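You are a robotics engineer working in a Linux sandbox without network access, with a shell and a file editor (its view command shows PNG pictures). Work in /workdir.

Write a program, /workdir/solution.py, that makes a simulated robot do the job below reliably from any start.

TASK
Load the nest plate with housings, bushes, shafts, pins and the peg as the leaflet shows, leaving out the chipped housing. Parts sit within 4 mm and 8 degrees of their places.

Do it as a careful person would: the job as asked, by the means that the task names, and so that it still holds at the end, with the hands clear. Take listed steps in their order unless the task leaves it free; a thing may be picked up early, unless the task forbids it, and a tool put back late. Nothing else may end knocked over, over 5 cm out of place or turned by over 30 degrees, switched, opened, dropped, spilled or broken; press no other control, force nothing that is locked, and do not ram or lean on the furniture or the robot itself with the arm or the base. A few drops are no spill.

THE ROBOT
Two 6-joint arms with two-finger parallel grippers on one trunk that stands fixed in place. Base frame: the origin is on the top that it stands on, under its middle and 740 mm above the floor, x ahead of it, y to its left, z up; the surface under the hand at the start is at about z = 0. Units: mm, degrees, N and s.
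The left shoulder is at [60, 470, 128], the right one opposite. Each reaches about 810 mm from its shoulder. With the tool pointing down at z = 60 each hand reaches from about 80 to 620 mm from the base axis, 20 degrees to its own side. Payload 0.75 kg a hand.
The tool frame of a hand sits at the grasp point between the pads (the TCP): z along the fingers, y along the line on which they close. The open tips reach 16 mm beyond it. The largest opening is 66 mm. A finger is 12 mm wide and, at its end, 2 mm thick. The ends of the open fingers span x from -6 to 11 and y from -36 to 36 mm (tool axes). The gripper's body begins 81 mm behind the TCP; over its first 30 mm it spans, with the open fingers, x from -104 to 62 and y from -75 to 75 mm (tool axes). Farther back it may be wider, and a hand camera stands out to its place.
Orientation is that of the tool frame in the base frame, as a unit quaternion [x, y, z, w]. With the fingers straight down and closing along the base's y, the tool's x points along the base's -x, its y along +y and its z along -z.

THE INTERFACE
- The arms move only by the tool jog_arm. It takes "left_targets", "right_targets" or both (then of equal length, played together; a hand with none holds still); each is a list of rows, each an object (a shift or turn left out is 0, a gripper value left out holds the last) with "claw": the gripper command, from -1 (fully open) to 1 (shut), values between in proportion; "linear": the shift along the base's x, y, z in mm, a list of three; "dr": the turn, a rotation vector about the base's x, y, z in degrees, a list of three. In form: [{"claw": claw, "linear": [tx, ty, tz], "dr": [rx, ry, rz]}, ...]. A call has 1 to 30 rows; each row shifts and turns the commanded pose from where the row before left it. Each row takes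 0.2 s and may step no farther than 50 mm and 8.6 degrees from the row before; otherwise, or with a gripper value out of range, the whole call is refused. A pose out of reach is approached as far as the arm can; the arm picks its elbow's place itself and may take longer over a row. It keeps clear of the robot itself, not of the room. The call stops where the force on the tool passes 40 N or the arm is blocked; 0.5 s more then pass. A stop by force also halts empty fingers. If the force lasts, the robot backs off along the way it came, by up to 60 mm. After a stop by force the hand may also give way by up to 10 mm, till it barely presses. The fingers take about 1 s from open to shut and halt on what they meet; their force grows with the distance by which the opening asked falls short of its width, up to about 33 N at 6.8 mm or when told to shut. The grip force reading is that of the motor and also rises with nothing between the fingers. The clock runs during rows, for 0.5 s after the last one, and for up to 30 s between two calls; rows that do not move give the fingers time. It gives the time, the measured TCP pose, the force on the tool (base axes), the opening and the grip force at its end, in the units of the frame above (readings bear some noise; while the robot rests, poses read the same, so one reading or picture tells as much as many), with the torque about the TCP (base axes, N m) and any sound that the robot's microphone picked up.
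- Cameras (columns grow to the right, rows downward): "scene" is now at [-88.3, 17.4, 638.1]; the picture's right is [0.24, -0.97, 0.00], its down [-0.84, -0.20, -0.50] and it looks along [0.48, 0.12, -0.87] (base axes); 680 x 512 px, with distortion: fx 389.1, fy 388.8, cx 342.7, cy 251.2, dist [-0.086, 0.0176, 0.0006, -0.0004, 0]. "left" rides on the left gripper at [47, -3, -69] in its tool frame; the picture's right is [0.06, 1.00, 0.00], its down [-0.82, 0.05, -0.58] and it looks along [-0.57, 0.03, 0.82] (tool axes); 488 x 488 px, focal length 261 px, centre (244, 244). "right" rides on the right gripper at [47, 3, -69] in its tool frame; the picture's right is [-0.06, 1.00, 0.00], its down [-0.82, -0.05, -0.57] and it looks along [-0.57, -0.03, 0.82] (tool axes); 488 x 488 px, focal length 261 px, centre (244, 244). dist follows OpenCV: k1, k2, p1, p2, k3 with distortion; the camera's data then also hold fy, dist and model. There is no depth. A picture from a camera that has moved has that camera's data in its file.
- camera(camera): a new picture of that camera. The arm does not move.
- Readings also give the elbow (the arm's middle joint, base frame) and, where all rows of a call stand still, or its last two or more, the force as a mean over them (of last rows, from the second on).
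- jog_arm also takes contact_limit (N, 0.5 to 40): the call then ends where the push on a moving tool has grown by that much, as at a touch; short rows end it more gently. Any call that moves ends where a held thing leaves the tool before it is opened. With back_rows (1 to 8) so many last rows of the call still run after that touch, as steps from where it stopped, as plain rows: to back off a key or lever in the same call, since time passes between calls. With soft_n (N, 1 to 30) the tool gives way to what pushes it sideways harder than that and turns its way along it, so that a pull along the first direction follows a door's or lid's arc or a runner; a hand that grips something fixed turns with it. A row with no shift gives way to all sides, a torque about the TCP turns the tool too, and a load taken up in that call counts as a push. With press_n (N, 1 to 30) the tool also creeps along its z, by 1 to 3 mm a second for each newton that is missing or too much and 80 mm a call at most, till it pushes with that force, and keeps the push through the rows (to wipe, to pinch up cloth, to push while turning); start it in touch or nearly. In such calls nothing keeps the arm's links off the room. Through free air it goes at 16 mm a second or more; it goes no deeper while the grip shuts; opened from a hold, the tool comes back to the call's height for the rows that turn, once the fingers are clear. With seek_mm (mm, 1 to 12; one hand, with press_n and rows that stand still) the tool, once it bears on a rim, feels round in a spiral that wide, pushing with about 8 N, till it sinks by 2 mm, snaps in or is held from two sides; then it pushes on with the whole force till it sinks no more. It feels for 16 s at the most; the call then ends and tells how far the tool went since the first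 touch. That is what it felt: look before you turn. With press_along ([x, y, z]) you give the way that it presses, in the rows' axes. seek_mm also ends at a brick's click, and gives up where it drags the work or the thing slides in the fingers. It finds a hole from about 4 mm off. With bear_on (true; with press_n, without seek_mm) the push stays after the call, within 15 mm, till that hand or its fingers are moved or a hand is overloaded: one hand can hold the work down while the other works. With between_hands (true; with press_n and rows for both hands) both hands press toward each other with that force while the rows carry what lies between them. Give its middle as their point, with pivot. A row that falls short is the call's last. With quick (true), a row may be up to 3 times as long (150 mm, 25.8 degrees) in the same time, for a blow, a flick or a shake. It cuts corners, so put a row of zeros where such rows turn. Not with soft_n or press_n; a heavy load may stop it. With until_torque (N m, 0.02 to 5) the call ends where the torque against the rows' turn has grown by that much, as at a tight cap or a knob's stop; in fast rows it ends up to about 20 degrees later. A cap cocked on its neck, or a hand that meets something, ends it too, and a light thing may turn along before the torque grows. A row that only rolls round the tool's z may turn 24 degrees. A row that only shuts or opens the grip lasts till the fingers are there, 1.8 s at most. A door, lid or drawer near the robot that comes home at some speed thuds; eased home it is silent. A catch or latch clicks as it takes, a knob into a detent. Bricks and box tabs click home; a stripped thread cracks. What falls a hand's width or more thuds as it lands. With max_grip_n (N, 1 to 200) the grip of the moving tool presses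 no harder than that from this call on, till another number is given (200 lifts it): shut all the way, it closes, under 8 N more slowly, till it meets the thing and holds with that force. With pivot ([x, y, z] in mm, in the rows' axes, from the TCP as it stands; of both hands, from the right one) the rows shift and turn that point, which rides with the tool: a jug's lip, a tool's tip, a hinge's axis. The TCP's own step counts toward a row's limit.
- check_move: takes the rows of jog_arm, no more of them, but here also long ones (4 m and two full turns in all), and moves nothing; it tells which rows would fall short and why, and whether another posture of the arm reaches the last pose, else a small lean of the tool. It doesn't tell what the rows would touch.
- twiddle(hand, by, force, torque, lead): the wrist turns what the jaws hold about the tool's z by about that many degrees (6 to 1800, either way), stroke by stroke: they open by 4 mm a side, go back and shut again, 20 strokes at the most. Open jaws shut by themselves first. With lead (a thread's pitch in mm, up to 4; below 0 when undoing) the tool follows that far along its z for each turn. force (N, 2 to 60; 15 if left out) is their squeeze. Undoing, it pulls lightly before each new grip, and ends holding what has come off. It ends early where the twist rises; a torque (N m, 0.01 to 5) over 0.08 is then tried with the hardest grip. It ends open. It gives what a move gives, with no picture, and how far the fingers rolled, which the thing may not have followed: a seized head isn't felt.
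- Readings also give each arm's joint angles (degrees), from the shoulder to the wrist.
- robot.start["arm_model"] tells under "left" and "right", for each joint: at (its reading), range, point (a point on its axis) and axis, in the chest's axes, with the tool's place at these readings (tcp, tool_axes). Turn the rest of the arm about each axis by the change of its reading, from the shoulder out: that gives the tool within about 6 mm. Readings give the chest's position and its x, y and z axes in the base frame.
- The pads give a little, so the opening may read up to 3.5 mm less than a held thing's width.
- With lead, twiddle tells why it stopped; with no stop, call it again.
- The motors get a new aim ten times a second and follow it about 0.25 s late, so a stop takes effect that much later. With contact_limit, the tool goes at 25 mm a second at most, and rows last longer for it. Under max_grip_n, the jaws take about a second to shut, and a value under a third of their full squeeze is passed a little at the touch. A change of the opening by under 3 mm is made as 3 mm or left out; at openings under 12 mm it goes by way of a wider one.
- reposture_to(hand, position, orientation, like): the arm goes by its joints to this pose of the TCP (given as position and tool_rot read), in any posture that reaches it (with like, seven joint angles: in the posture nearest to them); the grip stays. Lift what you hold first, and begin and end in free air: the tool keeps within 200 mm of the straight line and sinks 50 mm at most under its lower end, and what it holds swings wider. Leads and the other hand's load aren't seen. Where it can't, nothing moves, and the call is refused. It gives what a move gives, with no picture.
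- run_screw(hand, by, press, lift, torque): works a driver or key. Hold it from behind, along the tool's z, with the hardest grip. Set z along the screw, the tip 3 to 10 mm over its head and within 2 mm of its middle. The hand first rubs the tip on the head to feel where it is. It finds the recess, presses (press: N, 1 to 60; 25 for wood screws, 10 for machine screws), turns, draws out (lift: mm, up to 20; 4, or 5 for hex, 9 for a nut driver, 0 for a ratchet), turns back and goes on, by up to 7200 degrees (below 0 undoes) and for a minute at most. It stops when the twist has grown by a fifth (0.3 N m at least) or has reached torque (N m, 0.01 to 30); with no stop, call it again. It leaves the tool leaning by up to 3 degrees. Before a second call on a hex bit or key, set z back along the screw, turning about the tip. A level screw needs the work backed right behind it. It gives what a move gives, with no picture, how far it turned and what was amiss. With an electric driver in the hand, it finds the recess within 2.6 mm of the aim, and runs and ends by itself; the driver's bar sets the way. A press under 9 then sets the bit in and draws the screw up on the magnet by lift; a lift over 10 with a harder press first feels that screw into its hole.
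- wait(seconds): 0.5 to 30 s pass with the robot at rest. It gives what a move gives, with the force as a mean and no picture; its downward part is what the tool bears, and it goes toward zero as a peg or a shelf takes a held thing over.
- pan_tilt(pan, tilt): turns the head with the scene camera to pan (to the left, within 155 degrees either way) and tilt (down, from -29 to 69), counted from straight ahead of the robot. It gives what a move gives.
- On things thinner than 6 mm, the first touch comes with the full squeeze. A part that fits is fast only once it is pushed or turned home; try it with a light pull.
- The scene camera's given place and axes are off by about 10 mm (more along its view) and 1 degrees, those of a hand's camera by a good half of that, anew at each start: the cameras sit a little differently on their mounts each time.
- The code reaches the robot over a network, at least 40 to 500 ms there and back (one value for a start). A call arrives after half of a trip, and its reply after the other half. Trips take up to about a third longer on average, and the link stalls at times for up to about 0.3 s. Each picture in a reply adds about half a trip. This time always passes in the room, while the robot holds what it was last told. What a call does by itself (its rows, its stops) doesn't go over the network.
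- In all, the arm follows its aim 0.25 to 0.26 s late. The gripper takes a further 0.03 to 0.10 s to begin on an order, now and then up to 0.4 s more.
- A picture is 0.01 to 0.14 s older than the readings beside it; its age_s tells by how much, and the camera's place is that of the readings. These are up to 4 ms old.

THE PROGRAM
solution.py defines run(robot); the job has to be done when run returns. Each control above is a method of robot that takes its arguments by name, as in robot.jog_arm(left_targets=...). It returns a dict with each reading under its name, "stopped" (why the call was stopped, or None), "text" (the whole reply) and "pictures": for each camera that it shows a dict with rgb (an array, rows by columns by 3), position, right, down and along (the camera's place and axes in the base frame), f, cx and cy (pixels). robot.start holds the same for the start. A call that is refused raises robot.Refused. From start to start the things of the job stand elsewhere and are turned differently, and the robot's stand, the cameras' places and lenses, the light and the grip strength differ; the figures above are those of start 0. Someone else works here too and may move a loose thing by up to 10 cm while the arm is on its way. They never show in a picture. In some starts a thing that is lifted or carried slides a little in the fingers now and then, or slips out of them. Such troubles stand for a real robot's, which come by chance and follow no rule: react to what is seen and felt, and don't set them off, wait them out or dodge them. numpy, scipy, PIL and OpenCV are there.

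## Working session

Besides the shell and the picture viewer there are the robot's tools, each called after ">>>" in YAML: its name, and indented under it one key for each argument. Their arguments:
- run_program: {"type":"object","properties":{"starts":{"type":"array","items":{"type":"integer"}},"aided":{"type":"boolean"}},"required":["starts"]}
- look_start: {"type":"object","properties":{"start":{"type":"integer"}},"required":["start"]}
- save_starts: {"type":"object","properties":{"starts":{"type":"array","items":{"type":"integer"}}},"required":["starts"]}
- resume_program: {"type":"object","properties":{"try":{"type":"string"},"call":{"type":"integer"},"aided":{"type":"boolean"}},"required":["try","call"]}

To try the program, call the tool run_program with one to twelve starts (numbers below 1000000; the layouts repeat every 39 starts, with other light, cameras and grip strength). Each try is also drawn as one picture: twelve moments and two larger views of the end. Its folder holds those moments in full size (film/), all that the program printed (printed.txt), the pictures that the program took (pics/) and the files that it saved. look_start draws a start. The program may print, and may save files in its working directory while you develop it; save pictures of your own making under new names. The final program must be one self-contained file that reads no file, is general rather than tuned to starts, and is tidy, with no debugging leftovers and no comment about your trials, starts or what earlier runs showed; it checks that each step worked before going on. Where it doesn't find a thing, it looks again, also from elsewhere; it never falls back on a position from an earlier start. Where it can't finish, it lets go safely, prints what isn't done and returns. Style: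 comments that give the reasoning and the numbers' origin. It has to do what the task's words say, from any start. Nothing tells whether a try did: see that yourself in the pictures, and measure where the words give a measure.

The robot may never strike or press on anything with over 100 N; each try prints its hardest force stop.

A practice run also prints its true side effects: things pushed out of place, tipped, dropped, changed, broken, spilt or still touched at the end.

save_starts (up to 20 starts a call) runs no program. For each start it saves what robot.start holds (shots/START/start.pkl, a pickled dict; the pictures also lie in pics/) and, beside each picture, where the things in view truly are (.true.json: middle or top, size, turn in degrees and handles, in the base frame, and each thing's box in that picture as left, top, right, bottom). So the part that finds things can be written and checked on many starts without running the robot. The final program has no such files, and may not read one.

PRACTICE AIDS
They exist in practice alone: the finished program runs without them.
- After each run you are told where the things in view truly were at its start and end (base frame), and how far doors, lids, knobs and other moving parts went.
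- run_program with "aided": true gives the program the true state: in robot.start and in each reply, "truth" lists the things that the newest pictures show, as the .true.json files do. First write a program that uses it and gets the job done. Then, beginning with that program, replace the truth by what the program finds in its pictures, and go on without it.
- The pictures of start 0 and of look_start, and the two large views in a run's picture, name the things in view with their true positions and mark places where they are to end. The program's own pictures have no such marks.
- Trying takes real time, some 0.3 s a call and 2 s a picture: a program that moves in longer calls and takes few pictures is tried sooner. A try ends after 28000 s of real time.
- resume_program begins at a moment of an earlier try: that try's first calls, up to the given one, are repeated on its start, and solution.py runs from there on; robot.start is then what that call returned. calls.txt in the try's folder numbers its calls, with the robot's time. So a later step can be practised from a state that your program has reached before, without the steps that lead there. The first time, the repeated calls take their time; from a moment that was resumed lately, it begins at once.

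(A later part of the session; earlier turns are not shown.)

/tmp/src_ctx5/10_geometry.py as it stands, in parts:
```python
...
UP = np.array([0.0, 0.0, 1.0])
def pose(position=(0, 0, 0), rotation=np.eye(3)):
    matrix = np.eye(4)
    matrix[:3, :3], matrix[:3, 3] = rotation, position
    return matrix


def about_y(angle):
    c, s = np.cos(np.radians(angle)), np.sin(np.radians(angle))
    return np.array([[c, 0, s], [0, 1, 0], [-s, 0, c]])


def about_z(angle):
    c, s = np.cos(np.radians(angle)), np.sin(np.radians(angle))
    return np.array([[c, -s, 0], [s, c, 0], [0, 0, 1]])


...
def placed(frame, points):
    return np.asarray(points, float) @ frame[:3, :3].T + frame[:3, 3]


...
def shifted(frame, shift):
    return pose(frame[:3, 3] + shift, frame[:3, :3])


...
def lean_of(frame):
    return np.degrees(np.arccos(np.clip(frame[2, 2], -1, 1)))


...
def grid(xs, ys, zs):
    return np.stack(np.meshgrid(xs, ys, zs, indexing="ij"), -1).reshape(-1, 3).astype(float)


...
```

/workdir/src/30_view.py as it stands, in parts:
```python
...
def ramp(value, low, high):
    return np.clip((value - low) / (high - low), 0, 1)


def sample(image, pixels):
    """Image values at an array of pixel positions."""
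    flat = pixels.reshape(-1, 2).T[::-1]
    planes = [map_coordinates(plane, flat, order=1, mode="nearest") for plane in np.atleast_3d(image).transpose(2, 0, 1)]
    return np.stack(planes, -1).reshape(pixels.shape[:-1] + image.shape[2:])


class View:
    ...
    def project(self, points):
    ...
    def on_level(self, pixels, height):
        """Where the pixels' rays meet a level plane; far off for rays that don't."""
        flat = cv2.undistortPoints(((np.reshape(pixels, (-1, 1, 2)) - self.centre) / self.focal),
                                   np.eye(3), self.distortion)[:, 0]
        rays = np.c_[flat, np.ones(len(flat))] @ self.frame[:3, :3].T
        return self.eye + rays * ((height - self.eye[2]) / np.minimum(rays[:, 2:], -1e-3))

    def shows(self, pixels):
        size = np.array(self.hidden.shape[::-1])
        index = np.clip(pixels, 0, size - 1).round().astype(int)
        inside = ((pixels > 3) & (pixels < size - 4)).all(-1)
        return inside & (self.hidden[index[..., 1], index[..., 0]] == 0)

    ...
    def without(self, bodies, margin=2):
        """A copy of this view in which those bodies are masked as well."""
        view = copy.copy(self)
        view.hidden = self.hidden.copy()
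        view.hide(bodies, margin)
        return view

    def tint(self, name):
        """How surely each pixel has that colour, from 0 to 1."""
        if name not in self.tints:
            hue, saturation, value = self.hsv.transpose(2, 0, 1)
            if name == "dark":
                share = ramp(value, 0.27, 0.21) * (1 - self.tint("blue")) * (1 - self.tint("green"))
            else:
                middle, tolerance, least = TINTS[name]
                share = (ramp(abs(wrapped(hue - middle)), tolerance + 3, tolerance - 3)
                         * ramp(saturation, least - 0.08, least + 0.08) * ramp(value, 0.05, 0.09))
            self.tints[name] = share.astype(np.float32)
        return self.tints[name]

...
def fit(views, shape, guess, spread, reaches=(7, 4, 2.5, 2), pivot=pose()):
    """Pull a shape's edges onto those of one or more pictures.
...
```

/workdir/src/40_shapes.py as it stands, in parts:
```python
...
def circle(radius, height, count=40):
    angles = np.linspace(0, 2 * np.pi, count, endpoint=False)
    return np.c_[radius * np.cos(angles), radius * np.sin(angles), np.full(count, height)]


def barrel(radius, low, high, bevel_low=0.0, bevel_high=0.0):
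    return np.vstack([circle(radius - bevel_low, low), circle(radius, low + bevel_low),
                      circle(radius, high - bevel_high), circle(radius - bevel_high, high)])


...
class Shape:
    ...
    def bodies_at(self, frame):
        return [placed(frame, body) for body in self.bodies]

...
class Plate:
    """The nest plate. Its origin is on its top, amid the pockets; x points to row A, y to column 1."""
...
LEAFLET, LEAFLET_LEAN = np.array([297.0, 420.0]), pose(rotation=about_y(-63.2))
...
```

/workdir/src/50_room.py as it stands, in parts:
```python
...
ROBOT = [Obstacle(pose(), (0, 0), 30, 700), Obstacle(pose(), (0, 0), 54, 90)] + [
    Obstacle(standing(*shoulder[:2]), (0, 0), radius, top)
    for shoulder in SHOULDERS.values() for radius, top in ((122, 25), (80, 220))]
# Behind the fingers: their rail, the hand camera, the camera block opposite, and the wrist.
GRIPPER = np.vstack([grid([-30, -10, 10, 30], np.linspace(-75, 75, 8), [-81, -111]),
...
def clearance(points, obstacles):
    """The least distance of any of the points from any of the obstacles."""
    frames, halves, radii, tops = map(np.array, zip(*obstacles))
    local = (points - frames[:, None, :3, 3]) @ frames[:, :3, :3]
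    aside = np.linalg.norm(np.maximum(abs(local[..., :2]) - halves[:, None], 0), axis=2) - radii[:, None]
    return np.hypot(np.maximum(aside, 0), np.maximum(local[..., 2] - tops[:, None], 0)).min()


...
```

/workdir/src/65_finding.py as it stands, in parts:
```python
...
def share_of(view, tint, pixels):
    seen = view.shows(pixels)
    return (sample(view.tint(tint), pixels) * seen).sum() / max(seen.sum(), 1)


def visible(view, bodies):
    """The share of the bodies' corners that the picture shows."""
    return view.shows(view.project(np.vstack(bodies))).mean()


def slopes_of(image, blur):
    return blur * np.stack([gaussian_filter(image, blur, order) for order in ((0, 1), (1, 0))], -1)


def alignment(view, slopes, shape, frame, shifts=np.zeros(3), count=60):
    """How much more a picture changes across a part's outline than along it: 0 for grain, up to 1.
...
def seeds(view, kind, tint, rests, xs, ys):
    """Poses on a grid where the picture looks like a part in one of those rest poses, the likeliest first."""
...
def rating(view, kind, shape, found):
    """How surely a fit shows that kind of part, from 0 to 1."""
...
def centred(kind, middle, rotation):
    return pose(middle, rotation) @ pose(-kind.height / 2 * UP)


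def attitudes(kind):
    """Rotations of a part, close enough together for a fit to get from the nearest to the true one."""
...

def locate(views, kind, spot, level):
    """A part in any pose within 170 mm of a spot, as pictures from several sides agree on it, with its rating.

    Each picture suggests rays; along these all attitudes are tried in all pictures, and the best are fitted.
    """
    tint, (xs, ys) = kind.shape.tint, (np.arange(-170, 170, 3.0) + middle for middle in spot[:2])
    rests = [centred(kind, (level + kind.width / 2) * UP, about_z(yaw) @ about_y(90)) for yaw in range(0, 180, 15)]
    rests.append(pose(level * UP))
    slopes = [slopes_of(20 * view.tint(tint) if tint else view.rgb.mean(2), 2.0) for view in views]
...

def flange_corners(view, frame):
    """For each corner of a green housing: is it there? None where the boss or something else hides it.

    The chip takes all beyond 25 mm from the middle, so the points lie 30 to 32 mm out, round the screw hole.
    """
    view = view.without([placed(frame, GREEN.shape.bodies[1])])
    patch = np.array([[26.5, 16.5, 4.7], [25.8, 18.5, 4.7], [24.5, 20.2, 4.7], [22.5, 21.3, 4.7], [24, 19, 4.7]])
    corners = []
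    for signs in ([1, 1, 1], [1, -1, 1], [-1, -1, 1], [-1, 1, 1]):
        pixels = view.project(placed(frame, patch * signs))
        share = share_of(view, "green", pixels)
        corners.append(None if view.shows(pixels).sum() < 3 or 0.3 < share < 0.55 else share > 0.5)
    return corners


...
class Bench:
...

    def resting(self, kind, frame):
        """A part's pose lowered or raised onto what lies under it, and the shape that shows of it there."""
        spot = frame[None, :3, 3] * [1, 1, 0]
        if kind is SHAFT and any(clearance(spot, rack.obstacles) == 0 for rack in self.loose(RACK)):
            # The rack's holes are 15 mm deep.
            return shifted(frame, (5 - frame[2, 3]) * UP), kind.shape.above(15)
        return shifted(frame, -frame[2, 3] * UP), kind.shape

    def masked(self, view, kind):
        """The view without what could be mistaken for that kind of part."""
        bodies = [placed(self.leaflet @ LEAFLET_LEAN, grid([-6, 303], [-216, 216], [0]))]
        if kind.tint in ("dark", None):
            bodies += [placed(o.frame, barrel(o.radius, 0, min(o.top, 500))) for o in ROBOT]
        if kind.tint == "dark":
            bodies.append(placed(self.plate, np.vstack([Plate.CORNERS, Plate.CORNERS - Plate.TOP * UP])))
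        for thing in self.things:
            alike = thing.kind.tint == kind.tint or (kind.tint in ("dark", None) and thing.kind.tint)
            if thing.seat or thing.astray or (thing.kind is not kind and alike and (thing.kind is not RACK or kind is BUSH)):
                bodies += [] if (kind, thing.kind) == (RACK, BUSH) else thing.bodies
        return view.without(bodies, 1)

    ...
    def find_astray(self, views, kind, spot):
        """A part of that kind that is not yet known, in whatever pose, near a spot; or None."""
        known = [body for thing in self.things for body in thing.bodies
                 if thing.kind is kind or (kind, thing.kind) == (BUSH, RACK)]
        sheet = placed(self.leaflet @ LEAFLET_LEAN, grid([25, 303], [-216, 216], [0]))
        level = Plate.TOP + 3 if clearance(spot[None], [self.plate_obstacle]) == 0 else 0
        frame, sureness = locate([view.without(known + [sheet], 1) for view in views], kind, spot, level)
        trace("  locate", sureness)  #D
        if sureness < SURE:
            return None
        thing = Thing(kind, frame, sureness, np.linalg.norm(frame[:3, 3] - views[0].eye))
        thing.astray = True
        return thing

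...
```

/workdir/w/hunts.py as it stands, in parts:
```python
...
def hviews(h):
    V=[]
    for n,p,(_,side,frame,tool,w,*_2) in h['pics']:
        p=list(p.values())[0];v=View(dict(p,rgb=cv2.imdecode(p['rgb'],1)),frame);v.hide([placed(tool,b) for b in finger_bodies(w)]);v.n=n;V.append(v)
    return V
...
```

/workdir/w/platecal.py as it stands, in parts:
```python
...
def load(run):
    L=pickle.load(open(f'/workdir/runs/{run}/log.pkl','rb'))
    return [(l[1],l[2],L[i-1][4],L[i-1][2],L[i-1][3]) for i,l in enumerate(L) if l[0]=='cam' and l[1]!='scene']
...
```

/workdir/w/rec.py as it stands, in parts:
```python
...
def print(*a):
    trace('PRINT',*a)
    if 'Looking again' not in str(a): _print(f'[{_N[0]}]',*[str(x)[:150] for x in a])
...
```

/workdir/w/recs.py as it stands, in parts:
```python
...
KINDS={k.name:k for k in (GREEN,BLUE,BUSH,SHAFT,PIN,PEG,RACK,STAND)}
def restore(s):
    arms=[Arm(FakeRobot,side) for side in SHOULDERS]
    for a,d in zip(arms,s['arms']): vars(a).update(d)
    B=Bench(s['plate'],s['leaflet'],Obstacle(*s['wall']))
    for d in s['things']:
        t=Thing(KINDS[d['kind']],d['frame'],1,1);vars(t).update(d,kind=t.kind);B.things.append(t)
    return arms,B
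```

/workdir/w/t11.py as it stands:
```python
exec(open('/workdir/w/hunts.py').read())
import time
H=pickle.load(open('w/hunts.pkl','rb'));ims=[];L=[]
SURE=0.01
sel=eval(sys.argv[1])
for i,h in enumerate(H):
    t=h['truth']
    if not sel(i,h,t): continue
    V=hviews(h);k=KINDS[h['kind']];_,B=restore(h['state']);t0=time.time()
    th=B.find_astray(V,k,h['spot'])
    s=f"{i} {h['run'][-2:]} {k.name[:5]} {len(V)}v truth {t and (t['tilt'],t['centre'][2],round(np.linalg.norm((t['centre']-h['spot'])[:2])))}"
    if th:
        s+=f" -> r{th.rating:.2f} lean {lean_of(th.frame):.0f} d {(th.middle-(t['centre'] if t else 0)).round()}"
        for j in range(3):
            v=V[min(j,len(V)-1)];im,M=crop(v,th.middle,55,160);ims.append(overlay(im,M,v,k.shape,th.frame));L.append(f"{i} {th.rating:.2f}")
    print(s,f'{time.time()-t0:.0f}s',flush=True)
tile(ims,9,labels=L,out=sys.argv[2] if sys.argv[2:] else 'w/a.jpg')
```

View /workdir/w/a.jpg

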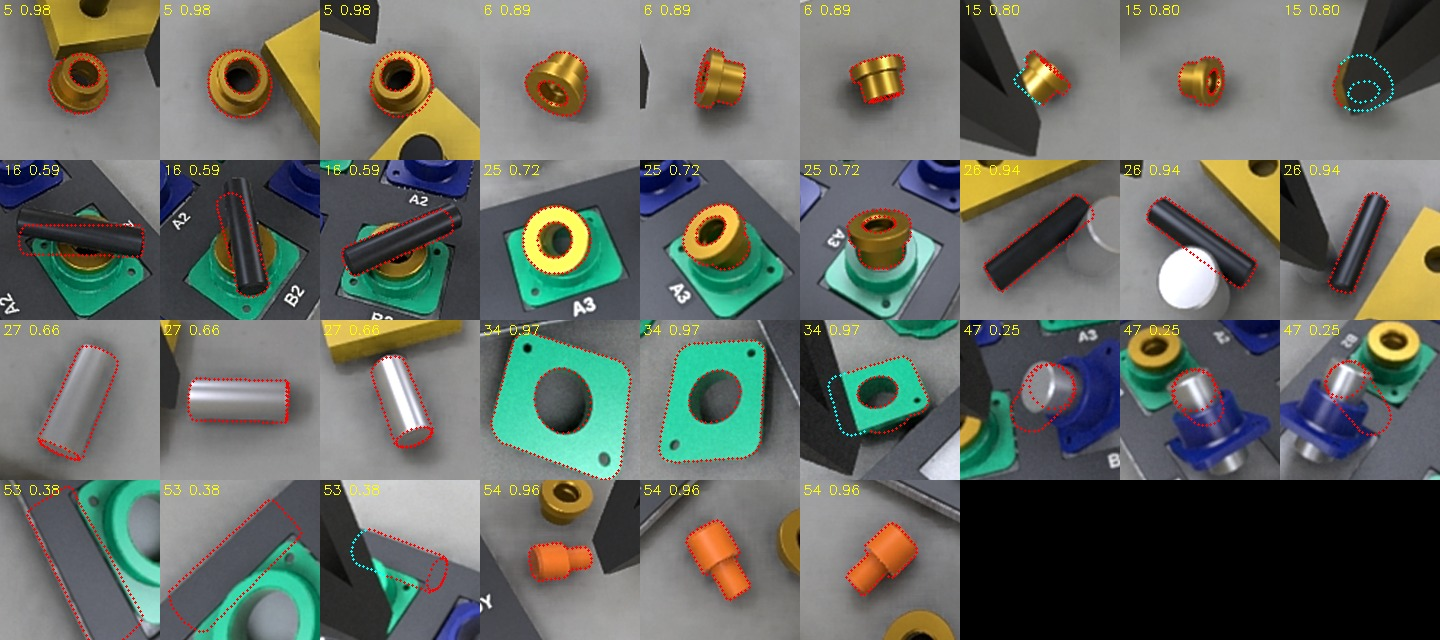

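```bash
cd /workdir && python3 - <<'E'
F='/workdir/src/65_finding.py'
s=open(F).read()
a=s.index('def locate(');b=s.index('def flange_corners(')
s=s[:a]+'''def locate(views, kind, spot, floor):
    """A part in any pose within 170 mm of a spot, as pictures from several sides agree on it, with its rating.

    floor gives the height of what lies under a point. Each picture suggests rays; along these all
    attitudes are tried in all pictures, the best are fitted, and the winner's neighbourhood is tried again.
    """
    shape, (xs, ys) = kind.shape, (np.arange(-170, 170, 3.0) + middle for middle in spot[:2])
    slopes = [slopes_of(20 * view.tint(shape.tint) if shape.tint else view.rgb.mean(2), 2.0) for view in views]

    def sunk(frame):
        return floor(placed(frame, kind.height / 2 * UP)) - np.vstack(shape.bodies_at(frame))[:, 2].min()

    def starts_among(middles):
        shifts = middles - middles.mean(0)
        for rotation in attitudes(kind):
            frame = centred(kind, middles.mean(0), rotation)
            scores = sum(alignment(view, slope, shape, frame, shifts, 30) for view, slope in zip(views, slopes))
            scores *= shifts[:, 2] > sunk(frame) - 7
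            yield scores.max(), shifted(frame, shifts[scores.argmax()])

    def fitted(starts):
        for _, start in sorted(starts, key=lambda pair: -pair[0])[:16]:
            found = fit(views, shape, start, [5, 5, 5, 15, 15, 25 if kind.period else 0.01], (8, 6, 4, 2.5, 2),
                        pose(kind.height / 2 * UP))
            weights = np.array([visible(view, shape.bodies_at(found.frame)) for view in views])
            sureness = weights @ [rating(view, kind, shape, found) for view in views] / max(weights.sum(), 1.2)
            yield found.frame, sureness * (sunk(found.frame) < 5)

    rests = [centred(kind, (floor(spot) + kind.width / 2 + 4) * UP, about_z(yaw) @ about_y(90))
             for yaw in range(0, 180, 15)] + [pose(floor(spot) * UP)]
    starts, near, wide = [], np.arange(-6, 7, 3), np.arange(-12, 13, 3)
    for view, tint in itertools.product(views, {kind.tint, shape.tint}):
        for seed in seeds(view, kind, tint, rests, xs, ys)[:2 if tint else 3]:
            pixel = view.project(placed(seed, kind.height / 2 * UP))
            ray = np.array([view.on_level(pixel, height) for height in np.arange(8, 66, 4)])
            starts += starts_among((ray + grid(near, near, [0])).reshape(-1, 3))
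    best = max(fitted(starts), key=lambda pair: pair[1], default=(pose(), 0.0))
    if best[1] > 0:
        again = fitted(starts_among(placed(best[0], kind.height / 2 * UP) + grid(wide, wide, wide)))
        best = max(best, *again, key=lambda pair: pair[1])
    return best


'''+s[b:]
s=s.replace('''        level = Plate.TOP + 3 if clearance(spot[None], [self.plate_obstacle]) == 0 else 0
        frame, sureness = locate([view.without(known + [sheet], 1) for view in views], kind, spot, level)
''','''        frame, sureness = locate([view.without(known + [sheet], 1) for view in views], kind, spot, self.floor)
''')
s=s.replace('''    def resting(self''','''    def floor(self, spot):
        return (Plate.TOP - Plate.DEPTH) * (clearance(spot[None] * [1, 1, 0], [self.plate_obstacle]) == 0)

    def resting(self''')
open(F,'w').write(s)
E
export OMP_NUM_THREADS=1; (python3 w/t11.py "lambda i,h,t:h['kind'] in ('shaft','pin') and i%2" > /tmp/o1 &  python3 w/t11.py "lambda i,h,t:h['kind'] in ('shaft','pin') and i%2==0" w/b.jpg > /tmp/o2; wait); cat /tmp/o1 /tmp/o2
```

```text
7 12 pin 3v truth (0, 43.0, 3) -> r0.49 lean 55 d [16. 14. 15.] 8s
17 13 shaft 3v truth (0, 47.0, 3) -> r0.74 lean 1 d [ 1.  1. -1.] 9s
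19 13 pin 3v truth None -> r0.40 lean 60 d [ 58. -23.  33.] 9s
21 13 pin 3v truth None -> r0.13 lean 103 d [ 480. -214.   19.] 9s
27 14 pin 3v truth (90, 13.0, 33) -> r0.66 lean 90 d [ 0.  1. -2.] 9s
45 16 shaft 3v truth (0, 47.0, 8) -> r0.73 lean 1 d [-6. -4. -1.] 9s
47 16 pin 3v truth (45, 42.0, 18) -> r0.31 lean 54 d [ 87. -97.  -6.] 9s
53 17 pin 3v truth (90, 12.0, 202) -> r0.28 lean 89 d [-128.  -30.   13.] 8s
8 12 pin 3v truth None 7s
16 13 shaft 3v truth (90, 50.0, 3) -> r0.94 lean 90 d [ 3.  1. -3.] 10s
18 13 pin 3v truth (0, 29.0, 89) -> r0.58 lean 77 d [162. 175.  -1.] 9s
20 13 pin 3v truth None -> r0.39 lean 98 d [58.  4. 39.] 8s
26 14 shaft 3v truth (90, 8.0, 56) -> r0.94 lean 90 d [ 2.  1. -1.] 9s
28 14 pin 3v truth (0, 43.0, 2) -> r0.46 lean 46 d [ 10. -13.  11.] 9s
38 15 pin 3v truth (0, 43.0, 8) -> r0.40 lean 48 d [15. -9. 13.] 8s
46 16 pin 3v truth (0, 43.0, 7) -> r0.56 lean 10 d [-3. -0. -2.] 9s
48 16 pin 3v truth (0, 49.0, 115) -> r0.43 lean 0 d [-6. -5. -1.] 9s
```

View /workdir/w/b.jpg

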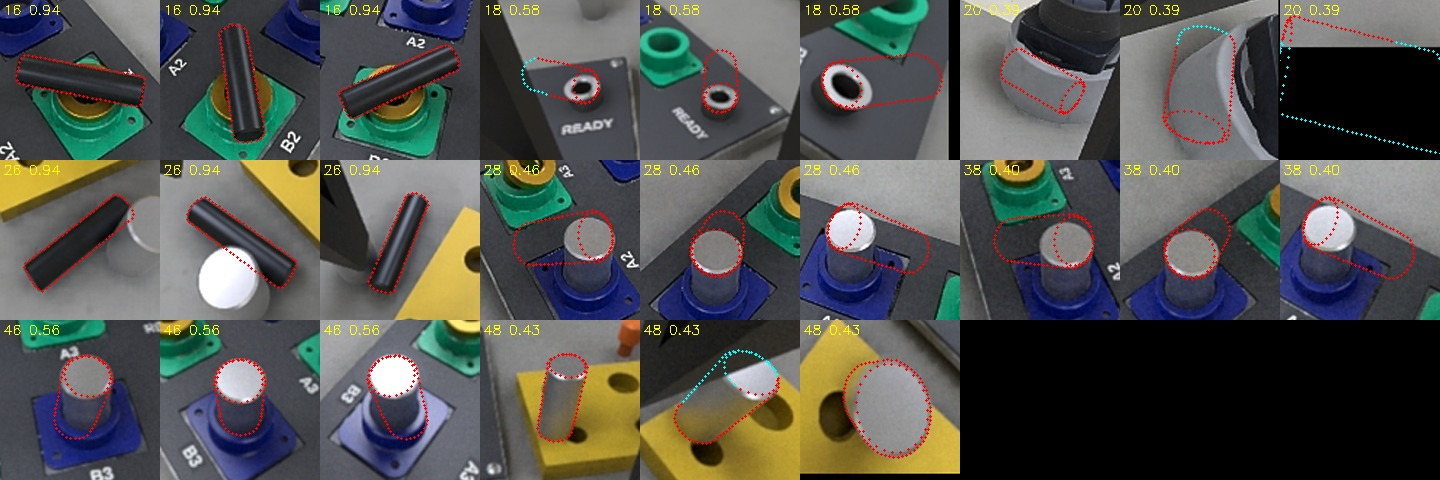

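```bash
cd /workdir && cat > w/t12.py <<'E'
exec(open('/workdir/w/hunts.py').read())
H=pickle.load(open('w/hunts.pkl','rb'))
SURE=0.01
_fit=fit;LOG=[]
def fit(*a):
    f=_fit(*a);LOG.append((a[0],f));return f
for i in eval(sys.argv[1]):
    h=H[i];t=h['truth'];V=hviews(h);k=KINDS[h['kind']];_,B=restore(h['state']);LOG.clear()
    B.find_astray(V,k,h['spot'])
    seen=[];print(i,t and (t['tilt'],t['centre']))
    for views,f in sorted(LOG,key=lambda e:-e[1].support):
        m=placed(f.frame,k.height/2*UP)
        if any(np.linalg.norm(m-s)<8 for s in seen): continue
        seen.append(m)
        if len(seen)>3 and not (t and np.linalg.norm(m-t['centre'])<10): continue
        inner=placed(f.frame,np.vstack([circle(5,z,6) for z in (8,18,28,39,49)]))
        al=[alignment(v,slopes_of(v.rgb.mean(2),1.),k.shape,f.frame,count=500) for v in views]
        hs=[sample(v.hsv,v.project(inner))[v.shows(v.project(inner))] for v in views]
        print('  ','TRUE' if t and np.linalg.norm(m-t['centre'])<10 else '    ',m.round(),f'lean{lean_of(f.frame):.0f} sup{f.support:.2f} n{f.count}','al',np.array(al),'val',np.array([np.median(x[:,2]) if len(x) else -1 for x in hs]),'sat',np.array([np.median(x[:,1]) if len(x) else -1 for x in hs]))
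E
export OMP_NUM_THREADS=1; (python3 w/t12.py 8,18,19,20 > /tmp/o1 &  python3 w/t12.py 21,27,48,53 > /tmp/o2; wait); cat /tmp/o1 /tmp/o2
```

```text
8 None
        [369. -11.  39.] lean55 sup0.54 n171 al [0.39 0.52 0.66] val [0.25 0.19 0.2 ] sat [0.56 0.77 0.75]
        [374. -29.  30.] lean60 sup0.49 n172 al [0.24 0.33 0.22] val [0.39 0.3  0.3 ] sat [0.7  0.77 0.97]
        [382. -13.  33.] lean54 sup0.48 n181 al [0.45 0.18 0.23] val [0.28 0.33 0.31] sat [0.55 0.74 0.71]
18 (0, [224.0, -188.0, 29.0])
        [374. -12.  35.] lean83 sup0.49 n177 al [0.42 0.21 0.71] val [0.26 0.28 0.29] sat [0.08 0.09 0.11]
        [361. -42.  38.] lean52 sup0.49 n185 al [0.46 0.7  0.2 ] val [0.24 0.18 0.28] sat [0.03 0.02 0.05]
        [355. -47.  47.] lean58 sup0.48 n180 al [0.22 0.55 0.14] val [0.24 0.25 0.31] sat [0.07 0.02 0.05]
19 None
        [274.  41.  19.] lean91 sup0.71 n195 al [0.67 0.54 0.4 ] val [0.38 0.33 0.36] sat [0.58 0.71 0.57]
        [251.  38.  15.] lean89 sup0.67 n215 al [0.18 0.4  0.29] val [0.28 0.25 0.28] sat [0.1  0.1  0.11]
        [ 357. -132.    5.] lean90 sup0.66 n151 al [0.42 0.25 0.38] val [0.58 0.44 0.42] sat [0.73 0.76 0.76]
20 None
        [279. 129.  13.] lean83 sup0.71 n184 al [0.27 0.64 0.28] val [0.42 0.32 0.47] sat [0.59 0.86 0.93]
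        [ 371. -107.    9.] lean91 sup0.68 n134 al [0.29 0.41 0.34] val [0.33 0.4  0.46] sat [0.77 0.76 0.74]
        [ 352. -129.   11.] lean94 sup0.63 n125 al [0.42 0.37 0.17] val [0.59 0.45 0.55] sat [0.71 0.74 0.75]
21 None
        [ 498. -209.    5.] lean94 sup0.64 n152 al [0.39 0.68 0.54] val [0.16 0.17 0.17] sat [0.09 0.1  0.1 ]
        [ 490. -216.   12.] lean67 sup0.54 n167 al [0.5  0.8  0.39] val [0.16 0.15 0.13] sat [0.09 0.1  0.1 ]
        [ 482. -223.   19.] lean56 sup0.52 n150 al [0.47 0.72 0.23] val [0.16 0.17 0.18] sat [0.09 0.1  0.09]
27 (90, [282.0, -413.0, 13.0])
   TRUE [ 282. -412.   11.] lean90 sup0.77 n256 al [0.65 0.8  0.54] val [0.45 0.48 0.71] sat [0.02 0.04 0.07]
        [ 277. -413.   24.] lean64 sup0.58 n252 al [0.63 0.44 0.32] val [0.41 0.48 0.54] sat [0.01 0.04 0.05]
        [ 279. -425.   11.] lean64 sup0.45 n219 al [0.42 0.39 0.73] val [0.38 0.38 0.46] sat [0.01 0.02 0.05]
48 (0, [275.0, -254.0, 49.0])
   TRUE [ 269. -259.   48.] lean0 sup0.83 n206 al [0.61 0.49 0.82] val [0.34 0.39 0.49] sat [0.13 0.33 0.01]
        [ 251. -274.    4.] lean89 sup0.58 n222 al [0.49 0.61 0.5 ] val [0.5  0.61 0.61] sat [0.76 0.73 0.7 ]
   TRUE [ 273. -251.   49.] lean19 sup0.52 n201 al [0.2  0.26 0.61] val [ 0.36 -1.    0.52] sat [ 0.05 -1.    0.03]
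53 (90, [538.0, 198.0, 12.0])
        [386. 160.  17.] lean89 sup0.57 n228 al [0.38 0.35 0.2 ] val [0.63 0.48 0.48] sat [0.56 0.56 0.78]
        [369.  80.  58.] lean19 sup0.55 n249 al [0.22 0.66 0.22] val [0.25 0.33 0.35] sat [0.22 0.12 0.18]
        [410. 159.  13.] lean90 sup0.53 n259 al [0.48 0.23 0.28] val [0.34 0.3  0.35] sat [0.1  0.11 0.11]
```

```bash
cd /workdir && python3 - <<'E'
def sub(path,a,b,n=1):
    s=open(path).read();assert s.count(a)>=1,(path,a);open(path,'w').write(s.replace(a,b) if n==0 else s.replace(a,b,n))
F='/workdir/src/65_finding.py'
sub('src/30_view.py','''            else:
                middle, tolerance''','''            elif name == "steel":
                share = ramp(value, 0.29, 0.37) * ramp(saturation, 0.45, 0.3)
            else:
                middle, tolerance''')
sub(F,'''    def starts_among(''','''    def filled(view, frame):
        """Clutter has outlines too, but not the part's colour within them."""
        core = np.vstack([circle(kind.width / 5, height, 6) for height in np.linspace(0.15, 0.85, 5) * kind.height])
        return 1.0 if shape.tint else share_of(view, kind.tint or "steel", view.project(placed(frame, core)))

    def starts_among(''')
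sub(F,'''            sureness = weights @ [rating(view, kind, shape, found) for view in views] / max(weights.sum(), 1.2)
            yield found.frame, sureness * (sunk(found.frame) < 5)
''','''            ratings = [rating(view, kind, shape, found) * ramp(filled(view, found.frame), 0.1, 0.5) for view in views]
            sureness = weights @ ratings / max(weights.sum(), 1.2) * ramp(found.support, 0.4, 0.65)
            yield found.frame, sureness * (sunk(found.frame) < 5)
''')
sub(F,'''        for seed in seeds(view, kind, tint, rests, xs, ys)[:2 if tint else 3]:
''','''        likely = [seed for seed in seeds(view, kind, tint, rests, xs, ys) if tint or filled(view, seed) > 0.55]
        for seed in likely[:2 if tint else 4]:
''')
sub(F,'''        sheet = placed(self.leaflet @ LEAFLET_LEAN, grid([25, 303], [-216, 216], [0]))
        frame, sureness = locate([view.without(known + [sheet], 1) for view in views], kind, spot, self.floor)
''','''        known += ROBOT_BODIES + [placed(self.leaflet @ LEAFLET_LEAN, grid([25, 303], [-216, 216], [0]))]
        frame, sureness = locate([view.without(known, 1) for view in views], kind, spot, self.floor)
''')
sub(F,"bodies += [placed(o.frame, barrel(o.radius, 0, min(o.top, 500))) for o in ROBOT]","bodies += ROBOT_BODIES")
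sub('src/50_room.py',"# Behind the fingers","ROBOT_BODIES = [placed(part.frame, barrel(part.radius, 0, min(part.top, 500))) for part in ROBOT]\n# Behind the fingers")
E
export OMP_NUM_THREADS=1; (python3 w/t11.py "lambda i,h,t:i in (8,16,18,19,20)" > /tmp/o1 &  python3 w/t11.py "lambda i,h,t:i in (21,26,27,47,48,53)" w/b.jpg > /tmp/o2; wait); cat /tmp/o1 /tmp/o2
```

```text
8 12 pin 3v truth None 7s
16 13 shaft 3v truth (90, 50.0, 3) -> r0.95 lean 90 d [ 3.  1. -3.] 9s
18 13 pin 3v truth (0, 29.0, 89) -> r0.63 lean 5 d [ 4. -1. -0.] 8s
19 13 pin 3v truth None 8s
20 13 pin 3v truth None -> r0.15 lean 87 d [290. -75.  23.] 8s
21 13 pin 3v truth None 8s
26 14 shaft 3v truth (90, 8.0, 56) -> r0.81 lean 90 d [ 2.  1. -1.] 7s
27 14 pin 3v truth (90, 13.0, 33) -> r0.66 lean 90 d [ 0.  1. -2.] 8s
47 16 pin 3v truth (45, 42.0, 18) -> r0.12 lean 87 d [  68. -156.  -19.] 8s
48 16 pin 3v truth (0, 49.0, 115) -> r0.43 lean 0 d [-6. -5. -1.] 8s
53 17 pin 3v truth (90, 12.0, 202) -> r0.05 lean 89 d [-128.  -30.   13.] 8s
```

```bash
cd /workdir && wc -l src/* && ls w runs
```

```text
  101 src/10_geometry.py
  175 src/20_arm.py
  192 src/30_view.py
  184 src/40_shapes.py
   95 src/50_room.py
   69 src/60_calibration.py
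  295 src/65_finding.py
  189 src/70_planning.py
  442 src/80_job.py
 1742 total
runs:
002_start1
004_start0
005_start0
005_start39
005_start78
006_start78
007_start1
007_start2
007_start3
007_start4
008_start1
008_start11
008_start19
008_start2
008_start28
008_start34
009_start3
010_start10
010_start5
010_start6
010_start7
010_start8
010_start9
011_start7
012_start5
013_start10
014_start10
015_start5
016_start12
016_start13
016_start14
016_start15
016_start16
016_start17

w:
R.pkl
a.jpg
ac.pkl
an2.py
armcal.py
armcal2.py
b.jpg
c.jpg
c1.py
c2.py
c3.py
c4.py
c5.py
c6.py
dev.py
drop.py
ex1.py
ex2.py
ex3.py
ex4.py
fing.py
geo.py
geo2.py
geo3.py
geo4.py
hunts.pkl
hunts.py
jq.py
jq2.py
kin.py
lag.py
lay.png
layouts.py
m0.jpg
m1.jpg
m2.jpg
m3.jpg
m4.jpg
mont.py
pc.pkl
picks.pkl
picks.py
platecal.py
platecal2.py
rec.py
recs.py
replay.py
s1.py
s2.py
s3.py
s4.py
sheet.py
state.py
stub.py
t1.py
t10.py
t11.py
t12.py
t2.py
t3.py
t4.py
t5.py
t6.py
t7.py
t8.py
t9.py
tr.py
views.pkl
vis.py
```

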